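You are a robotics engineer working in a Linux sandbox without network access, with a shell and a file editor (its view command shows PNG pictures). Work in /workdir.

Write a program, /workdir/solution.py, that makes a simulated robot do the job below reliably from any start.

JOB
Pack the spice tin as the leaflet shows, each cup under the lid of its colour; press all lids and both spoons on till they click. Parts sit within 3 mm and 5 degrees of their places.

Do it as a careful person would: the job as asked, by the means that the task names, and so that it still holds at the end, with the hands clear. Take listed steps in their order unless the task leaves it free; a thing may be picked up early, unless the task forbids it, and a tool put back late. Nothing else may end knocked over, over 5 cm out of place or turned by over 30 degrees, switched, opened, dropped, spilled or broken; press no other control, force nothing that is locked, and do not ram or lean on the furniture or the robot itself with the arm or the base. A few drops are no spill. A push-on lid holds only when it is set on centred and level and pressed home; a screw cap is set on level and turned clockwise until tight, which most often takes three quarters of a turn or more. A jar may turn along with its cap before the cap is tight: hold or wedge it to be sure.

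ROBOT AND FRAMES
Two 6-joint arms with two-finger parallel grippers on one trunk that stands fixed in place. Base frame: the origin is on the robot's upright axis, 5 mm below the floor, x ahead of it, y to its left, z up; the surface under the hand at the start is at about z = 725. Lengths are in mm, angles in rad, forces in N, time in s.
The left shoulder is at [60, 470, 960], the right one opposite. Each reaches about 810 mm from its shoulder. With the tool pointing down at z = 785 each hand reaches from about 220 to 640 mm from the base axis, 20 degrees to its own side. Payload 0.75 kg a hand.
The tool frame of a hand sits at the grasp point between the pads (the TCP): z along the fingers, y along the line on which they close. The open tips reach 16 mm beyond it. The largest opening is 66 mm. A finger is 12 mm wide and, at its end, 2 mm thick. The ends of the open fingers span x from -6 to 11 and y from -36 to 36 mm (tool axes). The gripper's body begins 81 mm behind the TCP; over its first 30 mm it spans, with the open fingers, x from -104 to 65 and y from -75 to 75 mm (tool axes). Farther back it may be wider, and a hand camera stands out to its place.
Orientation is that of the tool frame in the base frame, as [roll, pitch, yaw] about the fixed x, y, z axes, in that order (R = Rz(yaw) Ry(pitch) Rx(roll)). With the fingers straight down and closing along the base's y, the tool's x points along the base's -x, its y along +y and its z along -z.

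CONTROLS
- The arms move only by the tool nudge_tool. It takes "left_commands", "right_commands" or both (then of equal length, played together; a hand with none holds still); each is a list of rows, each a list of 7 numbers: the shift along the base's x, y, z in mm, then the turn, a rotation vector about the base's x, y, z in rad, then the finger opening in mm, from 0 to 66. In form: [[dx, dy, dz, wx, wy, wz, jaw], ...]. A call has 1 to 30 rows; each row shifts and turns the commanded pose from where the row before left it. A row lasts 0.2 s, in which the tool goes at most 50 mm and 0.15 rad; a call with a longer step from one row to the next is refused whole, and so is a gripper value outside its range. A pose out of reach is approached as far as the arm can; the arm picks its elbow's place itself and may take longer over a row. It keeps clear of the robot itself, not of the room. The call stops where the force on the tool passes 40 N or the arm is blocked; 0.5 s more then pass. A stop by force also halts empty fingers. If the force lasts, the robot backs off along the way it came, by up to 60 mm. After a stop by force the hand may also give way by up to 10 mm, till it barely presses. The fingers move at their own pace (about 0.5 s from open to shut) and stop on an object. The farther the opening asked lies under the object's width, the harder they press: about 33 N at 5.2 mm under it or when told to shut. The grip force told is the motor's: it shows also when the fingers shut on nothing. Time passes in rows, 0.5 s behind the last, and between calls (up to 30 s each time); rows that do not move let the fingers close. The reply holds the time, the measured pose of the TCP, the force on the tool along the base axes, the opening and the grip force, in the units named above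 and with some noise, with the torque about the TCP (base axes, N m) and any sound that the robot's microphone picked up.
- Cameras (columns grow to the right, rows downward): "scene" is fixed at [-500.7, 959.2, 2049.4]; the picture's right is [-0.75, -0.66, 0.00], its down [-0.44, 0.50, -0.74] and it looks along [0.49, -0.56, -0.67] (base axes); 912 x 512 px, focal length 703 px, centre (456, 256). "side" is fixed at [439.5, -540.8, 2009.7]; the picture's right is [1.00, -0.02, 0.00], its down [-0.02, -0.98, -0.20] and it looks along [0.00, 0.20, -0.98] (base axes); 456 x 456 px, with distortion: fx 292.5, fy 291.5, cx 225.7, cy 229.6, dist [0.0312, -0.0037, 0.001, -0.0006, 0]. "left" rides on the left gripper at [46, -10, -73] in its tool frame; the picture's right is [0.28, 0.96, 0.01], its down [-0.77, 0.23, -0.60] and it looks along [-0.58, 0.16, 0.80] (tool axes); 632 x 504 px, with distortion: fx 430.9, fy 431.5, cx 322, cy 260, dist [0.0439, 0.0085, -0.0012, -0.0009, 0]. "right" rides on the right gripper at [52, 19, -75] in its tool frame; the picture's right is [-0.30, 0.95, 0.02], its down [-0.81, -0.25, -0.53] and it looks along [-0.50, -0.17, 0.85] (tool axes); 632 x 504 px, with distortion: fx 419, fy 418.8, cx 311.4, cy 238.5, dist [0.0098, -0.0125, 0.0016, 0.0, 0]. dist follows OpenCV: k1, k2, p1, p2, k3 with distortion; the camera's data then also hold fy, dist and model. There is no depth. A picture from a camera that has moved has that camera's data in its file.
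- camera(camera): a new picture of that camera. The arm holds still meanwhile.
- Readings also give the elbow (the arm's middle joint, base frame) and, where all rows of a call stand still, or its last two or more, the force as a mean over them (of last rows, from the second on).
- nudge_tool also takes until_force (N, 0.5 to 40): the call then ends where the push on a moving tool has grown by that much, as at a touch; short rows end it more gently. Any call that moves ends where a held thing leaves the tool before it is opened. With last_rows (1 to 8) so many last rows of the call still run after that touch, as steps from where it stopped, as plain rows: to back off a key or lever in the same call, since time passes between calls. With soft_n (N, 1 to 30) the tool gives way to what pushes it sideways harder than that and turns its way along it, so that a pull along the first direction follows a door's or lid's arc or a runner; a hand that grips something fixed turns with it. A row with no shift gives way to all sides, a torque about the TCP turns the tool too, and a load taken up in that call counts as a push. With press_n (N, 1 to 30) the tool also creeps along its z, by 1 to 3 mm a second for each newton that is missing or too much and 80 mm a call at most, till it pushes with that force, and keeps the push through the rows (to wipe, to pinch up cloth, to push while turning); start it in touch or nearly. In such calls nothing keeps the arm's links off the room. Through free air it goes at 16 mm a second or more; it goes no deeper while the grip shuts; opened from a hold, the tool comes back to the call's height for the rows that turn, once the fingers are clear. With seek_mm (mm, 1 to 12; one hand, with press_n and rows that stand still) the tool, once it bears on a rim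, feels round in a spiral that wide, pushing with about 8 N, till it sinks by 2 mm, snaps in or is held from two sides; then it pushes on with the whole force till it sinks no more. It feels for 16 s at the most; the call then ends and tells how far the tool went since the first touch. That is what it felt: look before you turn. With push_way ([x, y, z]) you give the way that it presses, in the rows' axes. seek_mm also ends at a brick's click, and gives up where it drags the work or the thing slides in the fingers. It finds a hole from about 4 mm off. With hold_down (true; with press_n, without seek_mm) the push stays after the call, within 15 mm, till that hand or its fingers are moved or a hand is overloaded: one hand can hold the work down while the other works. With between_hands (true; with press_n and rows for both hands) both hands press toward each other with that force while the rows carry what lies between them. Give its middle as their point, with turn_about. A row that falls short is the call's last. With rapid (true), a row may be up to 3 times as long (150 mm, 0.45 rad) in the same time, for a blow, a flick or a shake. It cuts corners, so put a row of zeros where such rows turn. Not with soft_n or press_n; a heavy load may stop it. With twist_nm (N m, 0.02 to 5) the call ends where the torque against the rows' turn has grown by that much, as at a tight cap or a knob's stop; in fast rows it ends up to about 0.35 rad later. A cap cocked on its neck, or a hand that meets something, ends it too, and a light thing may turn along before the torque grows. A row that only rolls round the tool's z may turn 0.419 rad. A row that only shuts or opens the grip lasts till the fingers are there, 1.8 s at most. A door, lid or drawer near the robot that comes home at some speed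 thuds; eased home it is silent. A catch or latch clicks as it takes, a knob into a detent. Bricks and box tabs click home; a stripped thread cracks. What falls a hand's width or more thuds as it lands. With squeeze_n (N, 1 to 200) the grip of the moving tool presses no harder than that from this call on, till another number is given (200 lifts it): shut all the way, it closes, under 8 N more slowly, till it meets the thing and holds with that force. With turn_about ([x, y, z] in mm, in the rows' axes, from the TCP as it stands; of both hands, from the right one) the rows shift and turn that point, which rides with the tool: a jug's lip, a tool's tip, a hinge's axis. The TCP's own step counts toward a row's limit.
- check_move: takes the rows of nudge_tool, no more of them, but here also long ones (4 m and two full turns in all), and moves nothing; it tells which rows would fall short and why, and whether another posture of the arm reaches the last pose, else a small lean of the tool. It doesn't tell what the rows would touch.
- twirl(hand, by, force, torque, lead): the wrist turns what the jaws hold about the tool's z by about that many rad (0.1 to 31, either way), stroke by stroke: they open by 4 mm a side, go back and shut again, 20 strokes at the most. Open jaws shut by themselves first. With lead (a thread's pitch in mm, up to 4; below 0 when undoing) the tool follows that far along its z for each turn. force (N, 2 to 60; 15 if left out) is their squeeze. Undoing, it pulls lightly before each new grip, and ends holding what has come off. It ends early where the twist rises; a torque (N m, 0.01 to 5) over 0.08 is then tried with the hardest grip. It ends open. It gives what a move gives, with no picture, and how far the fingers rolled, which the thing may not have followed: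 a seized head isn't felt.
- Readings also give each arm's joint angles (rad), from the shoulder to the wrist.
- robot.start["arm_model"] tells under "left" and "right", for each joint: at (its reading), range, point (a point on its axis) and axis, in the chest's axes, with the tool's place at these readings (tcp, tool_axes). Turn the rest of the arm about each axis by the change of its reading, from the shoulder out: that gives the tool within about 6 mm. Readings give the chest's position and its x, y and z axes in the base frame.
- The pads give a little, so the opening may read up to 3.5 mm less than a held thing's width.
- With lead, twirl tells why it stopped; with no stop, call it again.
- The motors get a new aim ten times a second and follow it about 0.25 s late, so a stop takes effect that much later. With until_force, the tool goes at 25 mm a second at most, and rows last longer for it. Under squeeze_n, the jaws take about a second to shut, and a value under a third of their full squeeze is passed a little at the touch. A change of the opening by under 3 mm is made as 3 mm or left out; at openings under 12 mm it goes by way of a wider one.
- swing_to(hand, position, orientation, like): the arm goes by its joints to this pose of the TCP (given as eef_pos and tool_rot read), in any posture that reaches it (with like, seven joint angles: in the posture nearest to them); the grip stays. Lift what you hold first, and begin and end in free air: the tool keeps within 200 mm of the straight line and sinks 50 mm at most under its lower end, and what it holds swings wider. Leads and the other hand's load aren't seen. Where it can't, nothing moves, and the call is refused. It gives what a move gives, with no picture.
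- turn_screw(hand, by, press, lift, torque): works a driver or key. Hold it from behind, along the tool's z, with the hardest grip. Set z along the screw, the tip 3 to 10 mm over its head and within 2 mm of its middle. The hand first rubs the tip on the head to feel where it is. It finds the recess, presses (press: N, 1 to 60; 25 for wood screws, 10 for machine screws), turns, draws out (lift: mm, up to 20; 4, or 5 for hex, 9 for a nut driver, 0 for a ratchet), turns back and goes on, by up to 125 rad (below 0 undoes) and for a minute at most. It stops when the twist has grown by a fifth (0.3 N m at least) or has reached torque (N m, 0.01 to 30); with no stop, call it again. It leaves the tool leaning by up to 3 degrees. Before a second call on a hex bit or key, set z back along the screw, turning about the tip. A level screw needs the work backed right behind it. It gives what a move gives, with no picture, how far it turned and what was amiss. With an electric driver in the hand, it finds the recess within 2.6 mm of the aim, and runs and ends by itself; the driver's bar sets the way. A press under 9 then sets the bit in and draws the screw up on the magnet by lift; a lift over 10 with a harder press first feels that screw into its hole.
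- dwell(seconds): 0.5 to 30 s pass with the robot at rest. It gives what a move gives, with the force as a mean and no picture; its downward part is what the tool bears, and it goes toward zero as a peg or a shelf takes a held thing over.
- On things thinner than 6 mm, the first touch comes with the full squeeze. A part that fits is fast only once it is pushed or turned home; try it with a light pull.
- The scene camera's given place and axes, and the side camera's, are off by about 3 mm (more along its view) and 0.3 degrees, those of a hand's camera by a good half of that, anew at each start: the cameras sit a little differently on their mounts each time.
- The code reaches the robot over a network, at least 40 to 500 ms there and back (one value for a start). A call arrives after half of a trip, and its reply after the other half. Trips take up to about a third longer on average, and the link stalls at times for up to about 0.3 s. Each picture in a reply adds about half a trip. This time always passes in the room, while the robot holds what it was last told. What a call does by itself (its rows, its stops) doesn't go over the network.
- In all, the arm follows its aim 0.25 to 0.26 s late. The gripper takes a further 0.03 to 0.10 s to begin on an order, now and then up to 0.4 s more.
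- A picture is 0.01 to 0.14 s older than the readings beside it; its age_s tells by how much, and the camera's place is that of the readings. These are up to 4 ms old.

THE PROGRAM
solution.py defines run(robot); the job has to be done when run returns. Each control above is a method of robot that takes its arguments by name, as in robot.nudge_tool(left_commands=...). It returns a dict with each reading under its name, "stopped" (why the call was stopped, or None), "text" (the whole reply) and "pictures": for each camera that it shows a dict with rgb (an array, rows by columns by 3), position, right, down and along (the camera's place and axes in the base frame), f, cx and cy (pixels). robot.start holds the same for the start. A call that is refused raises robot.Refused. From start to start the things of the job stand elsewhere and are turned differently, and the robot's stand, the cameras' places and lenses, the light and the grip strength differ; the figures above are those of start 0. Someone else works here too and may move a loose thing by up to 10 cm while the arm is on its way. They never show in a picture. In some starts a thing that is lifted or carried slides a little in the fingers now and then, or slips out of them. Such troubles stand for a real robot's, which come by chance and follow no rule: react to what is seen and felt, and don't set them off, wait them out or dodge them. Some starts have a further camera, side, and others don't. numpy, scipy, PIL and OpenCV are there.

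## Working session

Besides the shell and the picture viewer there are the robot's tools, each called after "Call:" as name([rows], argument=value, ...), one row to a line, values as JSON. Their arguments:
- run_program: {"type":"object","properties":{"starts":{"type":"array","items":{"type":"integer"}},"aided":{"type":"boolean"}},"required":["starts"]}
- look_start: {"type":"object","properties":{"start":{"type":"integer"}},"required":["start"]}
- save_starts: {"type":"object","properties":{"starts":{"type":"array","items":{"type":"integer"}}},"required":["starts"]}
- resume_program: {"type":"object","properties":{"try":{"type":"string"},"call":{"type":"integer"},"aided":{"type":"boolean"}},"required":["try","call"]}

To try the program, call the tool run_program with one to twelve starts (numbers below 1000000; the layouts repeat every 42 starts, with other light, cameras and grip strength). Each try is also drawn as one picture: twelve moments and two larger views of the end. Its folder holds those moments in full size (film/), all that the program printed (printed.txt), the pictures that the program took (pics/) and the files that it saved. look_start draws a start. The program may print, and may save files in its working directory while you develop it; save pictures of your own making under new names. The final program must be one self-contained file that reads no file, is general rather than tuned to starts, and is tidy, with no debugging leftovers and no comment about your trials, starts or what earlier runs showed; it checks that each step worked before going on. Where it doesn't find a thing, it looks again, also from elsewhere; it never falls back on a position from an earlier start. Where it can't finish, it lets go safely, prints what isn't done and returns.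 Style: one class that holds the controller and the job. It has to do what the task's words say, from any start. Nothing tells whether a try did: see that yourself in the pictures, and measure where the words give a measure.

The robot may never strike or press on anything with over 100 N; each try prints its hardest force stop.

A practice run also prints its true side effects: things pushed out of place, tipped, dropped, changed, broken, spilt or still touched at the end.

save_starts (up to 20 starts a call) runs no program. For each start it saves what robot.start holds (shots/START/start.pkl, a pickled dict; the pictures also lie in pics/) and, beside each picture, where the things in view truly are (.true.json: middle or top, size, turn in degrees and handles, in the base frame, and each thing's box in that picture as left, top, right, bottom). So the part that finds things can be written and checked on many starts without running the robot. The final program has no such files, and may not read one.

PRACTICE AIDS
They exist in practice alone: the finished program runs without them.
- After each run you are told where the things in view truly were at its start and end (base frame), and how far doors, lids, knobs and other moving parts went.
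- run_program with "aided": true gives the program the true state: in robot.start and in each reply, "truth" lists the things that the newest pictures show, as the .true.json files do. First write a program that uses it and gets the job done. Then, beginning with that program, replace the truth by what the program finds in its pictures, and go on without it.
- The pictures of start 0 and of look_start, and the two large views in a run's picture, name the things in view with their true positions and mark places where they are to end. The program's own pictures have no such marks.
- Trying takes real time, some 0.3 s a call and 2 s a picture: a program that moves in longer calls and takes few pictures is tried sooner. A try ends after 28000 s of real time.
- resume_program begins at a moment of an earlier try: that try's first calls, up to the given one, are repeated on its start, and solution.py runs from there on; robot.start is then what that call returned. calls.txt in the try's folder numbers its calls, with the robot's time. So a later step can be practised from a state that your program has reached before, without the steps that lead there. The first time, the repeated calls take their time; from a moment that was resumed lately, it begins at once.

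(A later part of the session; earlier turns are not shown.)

```bash
cd /workdir && cat dev/build.py && wc -l src/*.py && cat src/a_head.py src/b_geom.py src/c_calib.py
```

```text
import sys,glob
s=''.join(open(f).read() for f in sorted(glob.glob('/workdir/src/*.py')))
for f in sys.argv[1:]: s+='\n\n'+open('/workdir/dev/'+f).read()
open('/workdir/solution.py','w').write(s);compile(s,'solution.py','exec')
   46 src/a_head.py
  240 src/b_geom.py
  104 src/c_calib.py
  202 src/d_vision.py
   73 src/e_parts.py
  142 src/g_control.py
  218 src/h_see.py
  173 src/i_plan.py
  260 src/j_skills.py
  125 src/k_job.py
 1583 total
"""Packs the spice tin with two soft arms that are guided by their hand cameras."""
from itertools import product

import cv2
import numpy as np
from scipy import sparse
from scipy.optimize import linear_sum_assignment
from scipy.sparse.csgraph import connected_components
from scipy.spatial import ConvexHull, cKDTree
from scipy.spatial.transform import Rotation

HANDS = ("right", "left")
JOINTS = [0, 1, 3, 4, 5, 6]  # the readings list a seventh joint that cannot move
UP = np.array([0.0, 0.0, 1.0])
OPEN = 66.0
REACH = 590.0  # of the wrist from the shoulder
EASY_REACH = 570.0  # beyond this, the joints' friction reads as nearly enough force to stop the arm
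HIGH = 1085.0  # a tool at this height clears everything on the table
STAND = (182.0, 815.0, 28.0)  # the robot's own plate: its front edge, middle height and half thickness
DETOUR = 4.0  # what setting a part down on its way costs, in the planner's measure of awkwardness
REDRAW = 8.0  # what drawing the tin along costs once there are cups in it
SHIFT = 90.0  # the farthest that the tin is drawn at a time
AWKWARD = 12.0  # before a carry that costs more, the tin is drawn to a handier place
HOPELESS = 150.0  # a carry that costs more is not tried
STIFFNESS = 1000.0 * np.array([200, 265, 400, 150, 100, 100])  # of the joints, in N mm a radian
PLAY = np.array([1.5, 0.8, 0.8, 3.0, 0.8, 3.0]) / 1000  # how far each joint moves till its friction has built up
BENDS = np.array([0, 1, 1, 0, 1, 0])  # the joints that bear the arm's weight
STEERS = np.array([1, 0, 0, 0, 1, 0])  # the joints that give way most readily to a level push
TIP = np.array([3.0, 0.0, 16.5])  # the point between the fingertips, in tool axes
# Sections of a finger: z, its edges in x, and its faces in y from half the opening.
FINGER = np.array([[16.5, -2.0, 8.0, 0.15, 2.3], [-38.5, -21.5, 19.3, 5.5, 25.5],
                   [-49.0, -25.5, 30.0, 6.5, 27.5], [-61.0, -29.0, 30.0, 7.0, 28.0]])


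class Record:
    """A bundle of named values."""

    def __init__(self, **values):
        self.__dict__.update(values)

    def but(self, **changes):
        return Record(**{**vars(self), **changes})


def cheapest(choices):
    return min(choices, key=lambda choice: choice.cost)


# ---------------------------------------------------------------- geometry

def turn(vector):
    """Rotation matrix of a rotation vector."""
    return cv2.Rodrigues(np.asarray(vector, float))[0]


def turn_of(matrix):
    """Rotation vector of a rotation matrix."""
    return Rotation.from_matrix(matrix).as_rotvec()


def norm(a):
    return np.linalg.norm(a, axis=-1)


def excess(vector, limit):
    """What a vector has beyond a given length."""
    return vector * (1 - limit / max(norm(vector), limit))


def wrap(angle):
    return (angle + np.pi) % (2 * np.pi) - np.pi


def way(angle):
    """Level unit vectors for headings."""
    return np.stack([np.cos(angle), np.sin(angle), np.zeros(np.shape(angle))], -1)


def heading_of(vector):
    return np.arctan2(vector[..., 1], vector[..., 0])


def tool_axes(heading, lean):
    """Fingers down with their tips swung by lean toward heading; they close level, across it."""
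    return turn(UP * heading) @ turn([0, -lean, 0]) @ np.diag([-1.0, 1.0, -1.0])


def forward(arm, q):
    """Tool place, tool axes and Jacobian at the joint angles q."""
    R, t = np.eye(3), np.zeros(3)
    axes, points = np.empty((6, 3)), np.empty((6, 3))
    for i, (axis, point, angle) in enumerate(zip(arm.hinges, arm.points, q - arm.q0)):
        axes[i], points[i] = R @ axis, R @ point + t
        R = R @ turn(axis * angle)
        t = points[i] - R @ point
    p = R @ arm.p0 + t
    return p, R @ arm.R0, np.vstack([np.cross(axes, p - points).T, axes.T])


def inverse(arm, p, R, seed, any_heading=False):
    """Joint angles near the seed that come closest to the tool pose."""
    q, weight = seed.copy(), np.array([1, 1, 1, 300, 300, 0.0 if any_heading else 150.0])
    for _ in range(80):
        at, axes, J = forward(arm, q)
        rest = R @ axes.T
        miss = np.r_[p - at, rest[2, 1], -rest[2, 0], np.arctan2(rest[1, 0] - rest[0, 1], rest[0, 0] + rest[1, 1])]
        J = J * weight[:, None]
        step = np.linalg.solve(J.T @ J + 30 * np.eye(6), J.T @ (miss * weight) + 5 * (seed - q))
        q = np.clip(q + step / max(1, np.abs(step).max() / 0.25), *arm.limits)
        if norm(step) < 1e-4:
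            break
    return q


def posture(arm, p, R):
    """Rough joint angles for a tool pose, with the elbow up and the forearm unrolled."""
    wrist = p - arm.tool_length * R[:, 2] - arm.shoulder
    heading, rise = heading_of(wrist), np.arcsin(wrist[2] / norm(wrist))
    bend = np.arccos(min(norm(wrist) / arm.span, 0.99))
    dip = np.arctan2(-R[2, 2], R[:, 2] @ way(heading))
    return np.array([arm.side * heading, np.pi / 2 - bend - rise - arm.straight, arm.straight + 2 * bend, 0,
                     dip - bend + rise, arm.side * wrap(heading + np.pi / 2 - heading_of(R[:, 1]))])


def bearing(arm, place):
    return heading_of(place - arm.shoulder)


def stretch(arm, p, R):
    """How far the wrist lies from the shoulder at a tool pose."""
    return norm(p - arm.tool_length * R[..., 2] - arm.shoulder)


def in_reach(arm, p, R, reach=EASY_REACH):
    """A tool place, drawn toward the shoulder as far as the arm needs."""
    for _ in range(200):
        if stretch(arm, p, R) > reach:
            p = p - 2 * way(bearing(arm, p))
    return p


def holds(arm):
    """Whether a load still keeps the fingers from where they were sent."""
    return arm.load is not None and arm.width - arm.jaw > 2.5


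def held_up(arm, shortfall):
    """Whether more than its joints' friction has kept an arm so far above where it was sent."""
    return shortfall > (3.5 if arm.force[2] > 6 else 5.5)


def load_place(arm):
    return arm.p + arm.axes @ arm.hold


def gaze(arm, spot, height, swing, lean):
    """A tool pose at a given height whose camera has the spot in sight, beside the fingers."""
    axes = tool_axes(bearing(arm, spot) + swing * arm.side, lean)
    ray, eye = axes @ arm.eye_axes @ [0, -0.2, 1], axes @ arm.eye
    place = spot + ray * (height + eye[2] - spot[2]) / ray[2] - eye
    place[0] = max(place[0], 260)
    return in_reach(arm, place, axes), axes


def lead(arm, q, sense):
    """How far each joint's aim lies ahead of the joint while it moves in the given sense."""
    lever = np.abs(forward(arm, q)[2][2]) / 500
    friction = np.array([0.0025, 0.004 + 0.015 * lever[1], 0.004, 0.002, 0.003, 0.0015])
    return sense * friction - lever * [0, 0.024, 0.011, 0, 0, 0]


def arm_of(start, hand):
    """The record of one arm: its model, its calibration and what it was last told."""
    model, chest = start["arm_model"][hand], np.array(start["chest position"])
    axes = np.array(model["axis"])[JOINTS]
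    arm = Record(hand=hand, q0=np.array(model["at"])[JOINTS], hinges=axes / norm(axes)[:, None],
                 points=np.array(model["point"])[JOINTS] + chest, p0=np.array(model["tcp"]) + chest,
                 R0=turn(turn_of(np.array(model["tool_axes"]).T)),
                 limits=np.array(model["range"])[JOINTS].T + [[0.02], [-0.02]])
    arm.shoulder, elbow, wrist = arm.points[[1, 2, 4]]
    arm.side = -np.sign(arm.shoulder[1])  # the left arm mirrors the right one
    upper, fore = elbow - arm.shoulder, wrist - elbow
    arm.straight = arm.q0[2] - np.arccos(upper @ fore / norm(upper) / norm(fore))
    arm.limits[0, 2] = arm.straight + 0.25
    arm.span, arm.tool_length = norm(upper) + norm(fore), norm(arm.p0 - wrist)
    place, lens = camera_pose(start["pictures"][hand])
    arm.eye, arm.eye_axes = arm.R0.T @ (place - arm.p0), arm.R0.T @ lens
    arm.errors = np.zeros(12)  # joint zeros, then the camera's shift and turn on its bracket
    arm.q, arm.aim, arm.sense = arm.q0.copy(), arm.q0.copy(), np.zeros(6)
    arm.spare, arm.doubt = np.zeros(6), 3.0  # the lead that the model misses, and how little that is known
    arm.jaw, arm.width, arm.load, arm.parked = OPEN, OPEN, None, False
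    return arm


def joints_of(arm, reply):
    """The joint readings, sharpened by the finer reading of the tool's place."""
    q = np.array(reply[arm.hand + "_joint angles"])[JOINTS]
    p, R, J = forward(arm, q)
    read = Rotation.from_euler("xyz", reply[arm.hand + "_tool_rot"]).as_matrix()
    weight = np.repeat([1 / 0.1, 1 / 0.0006], 3)
    miss, J = np.r_[reply[arm.hand + "_eef_pos"] - p, turn_of(read @ R.T)] * weight, J * weight[:, None]
    return q + np.linalg.solve(J.T @ J + np.eye(6) / 0.0006 ** 2, J.T @ miss)


# ---------------------------------------------------------------- cameras

def camera_pose(picture):
    axes = np.c_[picture["right"], picture["down"], picture["along"]]
    return np.array(picture["position"], float), turn(turn_of(axes))


def view_of(picture, arm):
    """A hand's picture, freed of distortion, with the joint angles at which it was taken."""
    f, rgb = picture["f"], np.ascontiguousarray(picture["rgb"])
    K = np.array([[f, 0, picture["cx"]], [0, picture.get("fy", f), picture["cy"]], [0, 0, 1]], float)
    maps = cv2.initUndistortRectifyMap(K, np.array(picture.get("dist", np.zeros(5)), float), None, K,
                                       rgb.shape[1::-1], cv2.CV_32FC1)
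    inside = np.pad(np.ones(np.subtract(rgb.shape[:2], 6), np.uint8), 3)
    view = Record(rgb=cv2.remap(rgb, *maps, cv2.INTER_CUBIC, borderMode=cv2.BORDER_REPLICATE).astype(np.float32),
                  clear=cv2.remap(inside, *maps, cv2.INTER_NEAREST) & inside,
                  K=K, arm=arm, slop=np.zeros(6), q=arm.q.copy(), width=arm.width)
    place, lens = camera_pose(picture)
    p, R, J = forward(arm, view.q)
    axes = lens @ arm.eye_axes.T
    weight = np.repeat([1 / 0.1, 1 / 0.0004], 3)
    miss, J = np.r_[place - axes @ arm.eye - p, turn_of(axes @ R.T)] * weight, J * weight[:, None]
    view.q += np.linalg.solve(J.T @ J + np.eye(6) / 0.001 ** 2, J.T @ miss)
    pose_view(view)
    return view


def pose_view(view):
    """Puts the tool and the camera of a view where the calibration says that they were."""
    arm = view.arm
    p, axes, view.J = forward(arm, view.q + arm.errors[:6])
    view.p, view.axes = p + view.slop[:3], turn(view.slop[3:]) @ axes
    eye, lens = bracket(arm)
    view.C, view.R = view.p + view.axes @ eye, view.axes @ lens


def bracket(arm):
    """The calibrated place and axes of a hand's camera in its tool frame."""
    twist = turn(arm.errors[9:])
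    return twist @ arm.eye + arm.errors[6:9], twist @ arm.eye_axes


def project(view, points):
    local = (points - view.C) @ view.R @ view.K.T
    return np.clip(local[..., :2] / np.maximum(local[..., 2:], 1.0), -20000, 20000)


def hide(view, corners, margin):
    """Marks what a convex body covers in a view as not to be looked at."""
    hull = cv2.convexHull(project(view, corners).round().astype(np.int32))
    cv2.fillConvexPoly(view.clear, hull, 0)
    cv2.polylines(view.clear, [hull], True, 0, 2 * margin + 1)


def finger_corners(opening):
    """Corners by finger, section and corner, in tool axes."""
    return np.array([[[(x, side * (y + opening / 2), cut[0]) for x in cut[1:3] for y in cut[3:]]
                      for cut in FINGER] for side in (-1, 1)])


def hand_points(opening):
    """Points on the fingers and on the gripper's body, in tool axes."""
    corners = finger_corners(opening)
    corners = np.concatenate([corners, corners[:, :, 1::2].mean(2, keepdims=True)], 2)
    shares = np.linspace(0, 1, 14)[:, None, None, None] ** 1.3
    fingers = corners[:, 0] + shares * (corners[:, 1] - corners[:, 0])
    body = [(x, y * half, z) for x, half, z in ((70, 38, -55), (38, 80, -65), (0, 80, -65), (-38, 80, -65), (-108, 40, -70))
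            for y in (-1, -0.5, 0, 0.5, 1)]
    return np.vstack([fingers.reshape(-1, 3), corners[:, 2:].reshape(-1, 3), body])


def hide_fingers(view, margin):
    for finger in finger_corners(view.width) @ view.axes.T + view.p:
        for i in range(len(finger) - 1):
            hide(view, np.vstack(finger[i:i + 2]), margin)


def sample(view, pixels):
    """Colours at a grid of pixels, and which of them are in sight."""
    pixels = pixels.astype(np.float32)
    return (cv2.remap(view.rgb, pixels, None, cv2.INTER_LINEAR, borderMode=cv2.BORDER_REPLICATE),
            cv2.remap(view.clear, pixels, None, cv2.INTER_NEAREST) > 0)


# ---------------------------------------------------------------- calibration

def find_features(view):
    sift = cv2.SIFT_create(1200, contrastThreshold=0.012, enable_precise_upscale=True)
    spots, looks = sift.detectAndCompute(view.rgb.mean(2).astype(np.uint8), view.clear)
    small = [i for i, spot in enumerate(spots) if spot.size < 10]
    view.spots, view.looks, view.matches = np.zeros((0, 2)), np.zeros((0, 128), np.float32), {}
    if small:
        view.spots = (np.array([spots[i].pt for i in small]) - view.K[:2, 2]) / np.diag(view.K)[:2]
        view.looks = np.sqrt(looks[small] / np.maximum(looks[small].sum(1, keepdims=True), 1))


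def match_features(a, b):
    """Pairs of indices of the features that two views have in common."""
    nothing = np.zeros((0, 2), int)
    if min(len(a.spots), len(b.spots)) < 15:
        return nothing
    alike, each = a.looks @ b.looks.T, np.arange(len(a.spots))
    best = np.argpartition(-alike, 1, axis=1)[:, :2]
    apart = np.sqrt(np.maximum(2 - 2 * alike[each[:, None], best], 0))
    pairs = np.c_[each, best[:, 0]][(apart[:, 0] < 0.78 * apart[:, 1]) & (alike.argmax(0)[best[:, 0]] == each)]
    if len(pairs) < 15:
        return nothing
    fits = cv2.findEssentialMat(a.spots[pairs[:, 0]], b.spots[pairs[:, 1]], np.eye(3), cv2.RANSAC, 0.99, 0.003)[1]
    return pairs[fits[:, 0] > 0] if fits is not None and fits.sum() >= 12 else nothing


def feature_tracks(views):
    """For each sighting of a shared feature: its view, its feature and its place in the view."""
    for view in views:
        if not hasattr(view, "spots"):
            find_features(view)
    first = np.cumsum([0] + [len(view.spots) for view in views])
    links = []
    for i, view in enumerate(views):
        for j in range(i):
            if j not in view.matches:
                view.matches[j] = match_features(view, views[j])
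            links.append(view.matches[j] + [first[i], first[j]])
    links = np.vstack(links)
    graph = sparse.coo_matrix((np.ones(len(links)), links.T), shape=(first[-1], first[-1]))
    track = connected_components(graph, directed=False)[1]
    shared = np.bincount(track)[track] >= 2
    return (np.repeat(np.arange(len(views)), np.diff(first))[shared],
            np.unique(track[shared], return_inverse=True)[1], np.vstack([v.spots for v in views])[shared])


def block_rows(blocks, columns, count):
    """A sparse matrix with one block in each row of blocks."""
    n, height, width = blocks.shape
    return sparse.bsr_matrix((blocks, columns, np.arange(n + 1)), shape=(n * height, count * width)).tocsr()


def calibrate(arms, views):
    """Fits the joints' zeros and the cameras' brackets to the views. Returns the points seen."""
    seen_in, track, spots = feature_tracks(views)
    count, size = track.max() + 1, 12 * len(arms)
    prior = np.r_[np.tile(np.repeat([0.008, 0.04, 1.7, 0.003], 3), len(arms)),
                  np.tile(np.repeat([0.15, 0.0005], 3), len(views))] ** -2.0
    trust = np.ones(len(track))
    for pixels in (60, 40, 25, 15, 10, 6, 4, 2.5, 1.5, 1, 0.8, 0.7, 0.6, 0.6, 0.6, 0.6):
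        C, R = np.array([v.C for v in views])[seen_in], np.array([v.R for v in views])[seen_in]
        rays = np.einsum("nij,nj->ni", R, np.c_[spots, np.ones(len(spots))])
        rays /= norm(rays)[:, None]
        across = (np.eye(3) - rays[:, :, None] * rays[:, None]) * (trust[:, None, None] + 1e-6)
        normal, pull = np.tile(1e-12 * np.eye(3), (count, 1, 1)), np.zeros((count, 3, 1))
        np.add.at(normal, track, across)
        np.add.at(pull, track, across @ C[:, :, None])
        points = np.linalg.solve(normal, pull)[:, :, 0]
        reach = points[track] - C
        local = np.einsum("ni,nij->nj", reach, R)
        depth = np.clip(local[:, 2], 50, 900)
        miss = 400 * (spots - local[:, :2] / depth[:, None])
        trust = (300 / depth) ** 2 / (1 + (norm(miss) / pixels) ** 2) ** 2
        weight = (depth == local[:, 2]) / (1 + (norm(miss) / pixels) ** 2) / max(0.3, pixels / 10)
        slope = np.zeros((len(track), 2, 3))
        slope[:, 0, 0] = slope[:, 1, 1] = 1
        slope[:, :, 2] = -local[:, :2] / depth[:, None]
        slope = (400 * weight / depth)[:, None, None] * slope @ R.transpose(0, 2, 1)
        by_view = block_rows(np.concatenate([-slope, np.cross(slope, reach[:, None])], 2), seen_in, len(views))
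        by_point = block_rows(slope, track, count)
        firm = np.tile(1e-9 * np.eye(3), (count, 1, 1))
        np.add.at(firm, track, slope.transpose(0, 2, 1) @ slope)
        spread = np.linalg.inv(firm)
        tie = by_view.T @ by_point
        lean_on, rest = tie @ block_rows(spread, np.arange(count), count), (miss * weight[:, None]).ravel()
        chain = np.zeros((6 * len(views), len(prior)))
        for i, view in enumerate(views):
            carry, at = np.eye(6), 12 * HANDS.index(view.arm.hand)
            carry[:3, 3:] = np.cross(np.eye(3), view.C - view.p).T
            chain[6 * i:6 * i + 6, at:at + 12] = carry @ np.c_[view.J, np.kron(np.eye(2), view.axes)]
            chain[6 * i:6 * i + 6, size + 6 * i:size + 6 * i + 6] = carry
        state = np.concatenate([arm.errors for arm in arms] + [view.slop for view in views])
        state += np.linalg.solve(chain.T @ (by_view.T @ by_view - lean_on @ tie.T).toarray() @ chain + np.diag(prior),
                                 chain.T @ (by_view.T @ rest - lean_on @ (by_point.T @ rest)) - prior * state)
        for arm, errors in zip(arms, state[:size].reshape(-1, 12)):
            arm.errors = errors
        for view, slop in zip(views, state[size:].reshape(-1, 6)):
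            view.slop = slop
            pose_view(view)
    sure = (np.bincount(track, norm(miss) < 1) >= 3) & (np.trace(spread, axis1=1, axis2=2) < 4 ** 2)
    return points[sure]
```

```bash
cd /workdir && cat src/d_vision.py src/e_parts.py
```

```text
# ---------------------------------------------------------------- outlines
# An outline has one row for each point of an edge: place, tangent, and the depth of the side below it.
# Where that side faces the camera, its lower edge is the one that stands out.

def ring(radius, height, side=0.0, x=0.0):
    angles = np.linspace(0, 2 * np.pi, int(14 * np.sqrt(radius)), endpoint=False)
    return np.c_[radius * way(angles) + [x, 0, height], way(angles + np.pi / 2), np.full(len(angles), side)]


def line(a, b, side=0.0, pitch=2.0):
    a, along = np.array(a, float), np.subtract(b, a)
    count = max(1, int(norm(along) / pitch))
    shares = (np.arange(count)[:, None] + 0.5) / count
    return np.c_[a + shares * along, np.tile(np.r_[along / norm(along), side], (count, 1))]


def box(x0, x1, y0, y1, height, side=0.0, pitch=2.0):
    corners = [(x0, y0, height), (x1, y0, height), (x1, y1, height), (x0, y1, height)]
    return np.vstack([line(corners[i - 1], corners[i], side, pitch) for i in range(4)])


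def edge_profiles(view, outline, thing, reach, tin):
    """Edge strength across a thing's outline, and how its points move with the thing's pose and size."""
    offsets, tangents = thing.size * outline[:, :3] @ thing.axes.T, outline[:, 3:6] @ thing.axes.T
    facing = (np.cross(tangents, thing.axes[:, 2]) * (view.C - thing.at - offsets)).sum(1) > 0
    offsets = offsets - np.outer(facing * outline[:, 6] * thing.size, thing.axes[:, 2])
    points = thing.at + offsets
    across = np.cross(points - view.C, tangents)
    across /= norm(across)[:, None]
    pixels = project(view, points)
    normal = (project(view, points + 0.1 * tangents) - pixels) @ [[0, 1], [-1, 0]]
    normal /= norm(normal)[:, None] + 1e-9
    across *= ((project(view, points + 0.1 * across) - pixels) * normal).sum(1, keepdims=True) / 0.1
    colours, seen = sample(view, pixels[:, None] + np.arange(-2 * reach, 2 * reach + 1)[:, None] / 2 * normal[:, None])
    strength = norm(cv2.filter2D(colours, -1, np.array([[-1, -2, -2, 0, 2, 2, 1]]) / 9)) * seen
    use = seen[:, 2 * reach]
    if tin is not None:
        depth = tin.at[2] + TIN.height * tin.size - points[:, 2]
        at_rim = points + (depth / (view.C[2] - points[:, 2]))[:, None] * (view.C - points)
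        through_mouth, within = (norm((place - tin.at)[..., :2]) < BORE * tin.size - 0.5 for place in (at_rim, thing.at))
        use &= (depth < 4) | (through_mouth == within)
    slope = np.c_[across, np.cross(offsets, across), (across * offsets).sum(1)]
    return strength[use], slope[use]


def fit(views, thing, slack, outline=None, tin=None):
    """Moves a thing onto its edges in the views. slack: how far its place, turn and size may be off.

    Returns the share of its visible outline that lies on edges, and how many outlines' worth was visible.
    """
    outline = thing.kind.outline if outline is None else outline
    slack, state, random = np.array(slack, float), np.zeros(7), np.random.default_rng(0)
    at, axes, size, reach = thing.at, thing.axes, thing.size, 24
    steps = np.arange(-2 * reach, 2 * reach + 1) / 2
    for spread, blur in ((1.0, 2.0), (0.45, 1.2), (0.2, 0.7), (0, 1.5), (0, 1.0), (0, 0.7), (0, 0.6)):
        strength, slope = map(np.vstack, zip(*[edge_profiles(view, outline, thing, reach, tin) for view in views]))
        if len(slope) < 12:
            return 0.0, 0.0
        each, slope = np.arange(len(slope)), slope * slack
        stands_out = strength / (cv2.blur(strength, (19, 1)) + 2.0)
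        if spread:
            tries = np.vstack([np.zeros(7), spread * random.normal(size=(1200, 7))])
            index = np.clip(2 * (tries @ slope.T + reach) + 0.5, 0, 4 * reach).astype(int)
            score = cv2.GaussianBlur(stands_out, (0, 1), 2 * blur)[each, index].mean(1)
            state += tries[np.argmax(score - 0.004 * ((state + tries) ** 2).sum(1))]
        else:
            below, above = np.roll(strength, 1, 1), np.roll(strength, -1, 1)
            peaks = stands_out * (strength > below) * (strength >= above)
            best = np.argmax(peaks * np.exp(-0.5 * (steps / 1.5 / blur) ** 2), 1)
            miss = steps[best] + (0.25 * (above - below) / (np.abs(2 * strength - below - above) + 1e-6))[each, best]
            weight = np.minimum(peaks[each, best], 1.5) ** 2 / (1 + (miss / blur) ** 2) ** 2 / 2
            state += np.linalg.solve(slope.T * weight @ slope + np.eye(7), slope.T @ (weight * miss) - state)
        change = state * slack
        thing.at, thing.axes, thing.size = at + change[:3], turn(change[3:6]) @ axes, size * (1 + change[6])
    return np.mean((np.abs(miss) < 1) & (peaks[each, best] > 0.9)), len(slope) / len(outline)


def fit_tilted(views, guess, seen_in, tin):
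    """The best fit, with free height and tilt, for a guess that was made in one view."""
    ray = (seen_in.C - guess.at) / (seen_in.C - guess.at)[2]
    trials = [guess.but(at=guess.at + rise * ray) for rise in (-8, 0, 8, 16)]
    for trial in trials:
        for share in (1, 0.4):
            slack = share * np.array([2.5, 2.5, 3, 5 / guess.kind.radius, 5 / guess.kind.radius, 0.05, 0])
            trial.support, trial.seen = fit(views, trial, slack, tin=tin)
    return max(trials, key=lambda trial: trial.support)


def from_above(views, middle, half, step, heading=0.0):
    """Each view's colours and weights on a level grid whose columns run toward heading."""
    count = 2 * int(half / step) + 1
    span = step * np.c_[way(heading), way(heading + np.pi / 2)]
    corner, cells = middle - span.sum(1) * (count // 2), np.arange(count, dtype=np.float32)
    for view in views:
        H, flags = view.K @ view.R.T @ np.c_[span, corner - view.C], cv2.WARP_INVERSE_MAP
        seen = cv2.warpPerspective(view.clear, H, (count, count), flags=flags | cv2.INTER_NEAREST)
        seen = cv2.erode(seen, np.ones((3, 3))) * (H[2, 0] * cells + H[2, 1] * cells[:, None] + H[2, 2] > 0)
        if seen.any():
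            u, v, height = np.r_[(view.C - corner) @ span / step, view.C[2] - middle[2]].astype(np.float32)
            apart = (cells * step - u) ** 2 + (cells[:, None] * step - v) ** 2 + height ** 2
            yield (cv2.warpPerspective(view.rgb, H, (count, count), flags=flags | cv2.INTER_LINEAR),
                   seen * (height ** 2 / apart) ** 2 * 300 / height)


def edge_field(views, middle, half, step, heading=0.0):
    """Edges on a level grid, with their doubled angles as two layers; a third tells what is in sight."""
    total = np.zeros((2 * int(half / step) + 1,) * 2 + (3,), np.float32)
    for colours, weight in from_above(views, middle, half, step, heading):
        gx, gy = (cv2.Sobel(colours, -1, *order, scale=1 / 8) for order in ((1, 0), (0, 1)))
        xx, yy, xy = (cv2.transform(a * b, np.ones((1, 3))) for a, b in ((gx, gx), (gy, gy), (gx, gy)))
        share = weight / (xx + yy + 0.5 * cv2.blur(xx + yy, (5, 5)) + 9)
        total += cv2.merge([(xx - yy) * share, 2 * xy * share, weight])
    return total / (total[..., 2:] + 0.02)


def scan(field, outline, step, headings=(0.0,)):
    """For each cell of a field, how well an outline fits there, and at which heading."""
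    best, which, half = np.full(field.shape[:2], -1.0), np.zeros(field.shape[:2]), int(norm(outline[:, :2]).max() / step) + 2
    for heading in headings:
        kernel, angles = np.zeros((2 * half + 1, 2 * half + 1, 3), np.float32), 2 * (heading_of(outline[:, 3:]) + heading)
        column, row, _ = (outline[:, :3] @ turn(UP * heading).T / step + half).round().astype(int).T
        np.add.at(kernel, (row, column), np.c_[-np.cos(angles), -np.sin(angles), np.ones(len(angles))] / len(angles))
        a, b, seen = (cv2.filter2D(field[..., i], -1, kernel[..., i], borderType=cv2.BORDER_CONSTANT) for i in range(3))
        score = (a + b) / np.sqrt(np.maximum(seen, 0.3))
        which[score > best] = heading
        best = np.maximum(best, score)
    return best, which


def detect(views, kind, size, middle, half, count=1):
    """The likeliest places for things of a kind that stand at the height of middle, best first."""
    step, top, found = kind.step, middle + UP * kind.mark[0, 2] * size, []
    score, heading = scan(edge_field(views, top, half + kind.radius, step), kind.mark * size, step, kind.headings)
    cells = (np.arange(len(score)) - len(score) // 2) * step
    score[np.hypot(cells, cells[:, None]) > half] = -1
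    for _ in range(count):
        row, column = np.unravel_index(score.argmax(), score.shape)
        found.append(Record(kind=kind, size=size, at=middle + [cells[column], cells[row], 0],
                            axes=turn(UP * heading[row, column]), score=score[row, column]))
        score[np.hypot(cells - cells[column], cells[:, None] - cells[row]) < 1.35 * kind.radius] = -1
    return [thing for thing in found if thing.score > 0.1]


def fit_tray(views, tray):
    """Sets each side of a tray where its rim shows."""
    half = tray.kind.half * tray.size
    field = edge_field(views, tray.at + UP * tray.kind.height, half.max() + 40, 2.0, heading_of(tray.axes[:, 0]))[..., 0]
    cells, sides = (np.arange(len(field)) - len(field) // 2) * 2.0, []
    for lines, (across, along) in ((field, half), (-field.T, half[::-1])):
        rims = np.convolve(lines[np.abs(cells) < along - 30].mean(0), np.hanning(7) / 3, "same")
        sides.append([cells[np.argmax(rims - ((cells - side * (across - 6)) / 70) ** 2)] for side in (-1, 1)])
    tray.at, tray.half = tray.at + tray.axes[:, :2] @ np.mean(sides, 1), np.ptp(sides, 1) / 2 + 4


def work_area(views, middle, trays):
    """The sides of the part of the table that reaches from the trays to its front edge."""
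    corners = np.array([tray.at + tray.axes[:, :2] @ (tray.half * side) for tray in trays for side in product((-1, 1), repeat=2)])
    field, best, front = edge_field(views, middle, 420, 2.0), 0.3, corners
    for heading in np.pi + np.arange(-0.5, 0.5, 0.005):
        depths = np.minimum(((corners - middle) @ way(heading)).max() + np.arange(6, 100, 1.5), 320)
        spots = depths[:, None, None] * way(heading) + np.arange(-260, 261, 4)[:, None] * way(heading + np.pi / 2)
        columns, rows, _ = (spots / 2 + len(field) // 2).round().astype(int).T
        scores = field[rows, columns, :2].mean(0) @ way(2 * heading)[:2]
        if scores.max() > best:
            best = scores.max()
            front = corners + np.outer(depths[scores.argmax()] - (corners - middle) @ way(heading), way(heading))
    return ConvexHull(np.vstack([corners, front])[:, :2]).equations


def nearest_views(views, thing, count=10):
    """The views that show most of a thing from closest by."""
    spots = thing.at + thing.size * thing.kind.mark[None, ::4, :3] @ thing.axes.T
    return sorted(views, key=lambda view: -sample(view, project(view, spots))[1].mean() ** 2 / norm(view.C - thing.at))[:count]


def colour_of(views, thing):
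    """A thing's colour, from the views that look most steeply at it."""
    spots = thing.at + thing.size * thing.kind.patch[:, :3] @ thing.axes.T
    steep = sorted(views, key=lambda view: (thing.at[2] - view.C[2]) / norm(thing.at - view.C))
    colours = np.vstack([colour[seen] for colour, seen in (sample(view, project(view, spots[None])) for view in steep)])
    return np.median(colours[:3 * len(spots)], 0) if len(colours) else np.zeros(3)


def contrast(seen, colour):
    """How unlike a known colour a seen one is, be it in the shade or in a light that saturates the camera."""
    light = np.linspace(-0.7, 0.7, 29)[:, None]
    red, green, blue = np.log((seen + 25) / (np.minimum(colour * np.exp(light), 255) + 25)).T
    return norm(np.c_[red - green, (green - blue) / 2, (red + green) / 2, 0.3 * light]).min()


def sort_by_colour(things, colours):
    """For each of the given colours, the thing that has it."""
    costs = [[3 * contrast(thing.colour, colour) ** 2 - thing.score for thing in things] for colour in colours]
    return [things[i] for i in linear_sum_assignment(costs)[1]]


def knob_share(views, lid):
    """How much of a lid's knob lies on edges. An open cup shows the same rim, but no knob."""
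    shares, seen = np.transpose([fit([view], lid.but(), [0.5, 0.5, 0.3, 0, 0, 0, 0], KNOB) for view in views])
    return shares @ seen / (seen.sum() + 1e-3)


# ---------------------------------------------------------------- the parts at their usual size

def kind_of(radius, height, mark, outline=None, step=1.0, headings=(0.0,), **more):
    """mark: the level edges that are searched for; outline: all edges that are fitted."""
    return Record(radius=radius, height=height, mark=mark, outline=mark if outline is None else outline,
                  step=step, headings=headings, **more)


def grip_of(x, height, ahead, width, room, headings=np.arange(24) * np.pi / 12, tilts=(0.0,)):
    """Where the fingertips hold, how far they go ahead as they lean, their opening there and what frees them."""
    axes = [[turn([tilt, 0, 0]) @ tool_axes(heading, lean) for lean in LEANS] for tilt, heading in product(tilts, headings)]
    return Record(x=x, height=height, ahead=ahead, width=width, room=room, axes=np.array(axes))


def drum(radius, foot, top, x=0.0):
    """The corners of an upright cylinder."""
    return np.vstack([ring(radius, z, x=x)[:, :3] for z in (foot, top)])


# patch: where the colour is read; solids: upright cylinders as x, y, radius and top; opaque: convex pieces;
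# entry: how far a part sinks into its place; grips: the first one serves to pack it.
LEANS = np.arange(-0.42, 0.85, 0.06)
BORE = 83.2
RING = 55.3  # from the tin's middle to that of an outer cup
CLIP = 49.6  # from the glass lid's middle to that of a clip
CLIPS = np.vstack([box(-6.7, 6.7, y - 1.4, y + 1.4, 18.4, 4.0)
                   for y in (-CLIP - 5.85, -CLIP + 5.85, CLIP - 5.85, CLIP + 5.85)])
FRAME = [np.array([radius * way(angle + step) + UP * z for radius in (73, 92) for step in (0, np.pi / 12) for z in (8, 14)])
         for angle in np.arange(24) * np.pi / 12]
HANDLE = np.vstack([line((-35, -3.85, 10), (8, -3.85, 10), 9.2), line((8, 3.85, 10), (-35, 3.85, 10), 9.2),
                    line((-36, 3.3, 10), (-36, -3.3, 10), 9.2, 1.0)])
HANDLE_END = np.vstack([line((-35.7, y, 1), (-35.7, y, 9), 0.0, 1.3) for y in (-3.8, 3.8)])  # its upright edges
KNOB = ring(6.3, 18.4)
TIN = kind_of(86.5, 58.0, ring(85.8, 57.2), np.vstack([ring(85.8, 57.2), ring(BORE, 57.2)]), 2.0,
              patch=ring(30.0, 3.0), solids=[(0, 0, 86.5, 58.0)])
CUP = kind_of(26.8, 36.0, ring(24.1, 36.0), np.vstack([ring(24.1, 36.0), ring(26.8, 36.0)]),
              patch=ring(9.0, 27.0), solids=[(0, 0, 26.8, 36.0)], opaque=[drum(26.8, 0, 36)],
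              entry=36.0, grips=[grip_of(0, 25.5, 4, 53.6, 7)])
LID = kind_of(26.5, 19.0, ring(26.5, 7.0), np.vstack([ring(26.45, 7.3, 1.0), KNOB]),
              patch=ring(20.0, 7.3), solids=[(0, 0, 26.5, 7.3), (0, 0, 6.5, 19.0)], opaque=[drum(26.5, 0, 7.3)],
              entry=4.4, grips=[grip_of(0, 8, 4, 13, 14)])
GLASS = kind_of(91.0, 35.0, np.vstack([ring(73.0, 14.0), ring(88.2, 14.0)]),
                np.vstack([ring(73.0, 14.0), ring(88.2, 14.0), ring(11.8, 33.7, 19.5), CLIPS]), 2.0,
                patch=ring(80.0, 14.0), opaque=FRAME + [drum(12, 14, 35)],
                solids=[(0, 0, 91.0, 14.0), (0, 0, 12.0, 35.0), (0, -CLIP, 9.0, 18.4), (0, CLIP, 9.0, 18.4)],
                entry=10.0, grips=[grip_of(0, 19, 6, 24, 14)])
GLASS_CLIPS = kind_of(60.0, 18.4, CLIPS, headings=np.arange(0, np.pi, 0.025))
SPOON = kind_of(36.0, 10.5, np.vstack([HANDLE, ring(11.9, 10.5, x=24), ring(9.8, 10.5, x=24)]),
                headings=np.arange(0, 2 * np.pi, 0.04), patch=line((-33, 0, 10), (10, 0, 10)),
                solids=[(24, 0, 12.0, 10.5)] + [(x, 0, 4.5, 10.0) for x in range(-32, 12, 6)],
                opaque=[drum(12, 0, 10.5, 24), np.vstack([HANDLE[:, :3], HANDLE[:, :3] * [1, 1, 0]])],
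                entry=4.5, grips=[grip_of(-19.5, 2.2, 2, 8, 12, (0, np.pi)), grip_of(-30, 2.2, 2, 8, 12, (0, np.pi)),
                                  grip_of(-4, 4.5, 2, 8, 12, (0, np.pi), (-0.42, -0.2, 0, 0.2, 0.42))])
NUDGE = grip_of(0, 10.5, 4, 13, 14)  # round a lid's knob, clear of its disc
POSES = NUDGE.axes.reshape(-1, 3, 3)
CUP_TRAY = kind_of(170.0, 14.0, np.vstack([box(-d, d, -d - 10, d + 10, 14.0, pitch=4.0) for d in (108, 112)]),
                   step=4.0, headings=np.arange(-0.7, 0.7, 0.025), half=np.array([116.0, 126.0]))
LID_TRAY = kind_of(240.0, 14.0, np.vstack([box(-d, d, -d - 94, d + 94, 14.0, pitch=4.0) for d in (108, 112)]),
                   step=4.0, headings=np.arange(-0.7, 0.7, 0.02), half=np.array([115.0, 209.0]))

# The leaflet's order: the middle, then counter-clockwise from under a clip.
COLOURS = ("white", "yellow", "black", "red", "green", "orange", "brown")
CUP.colours = np.array([(232, 225, 212), (213, 147, 19), (69, 54, 46), (166, 46, 29),
                        (135, 148, 78), (181, 83, 35), (133, 97, 55)])
LID.colours = np.array([(234, 227, 211), (228, 183, 58), (75, 71, 66), (198, 73, 59),
                        (94, 154, 85), (232, 130, 64), (139, 99, 68)])
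TRAY_FLOOR = 4.0
TIN_FLOOR = 4.0
LID_SEAT = 30.9  # a closed lid's foot above its cup's
GLASS_SEAT = 48.0  # the closed glass lid's foot above the tin's
SPOON_SEAT = 14.0  # a clipped spoon's foot above the glass lid's
```

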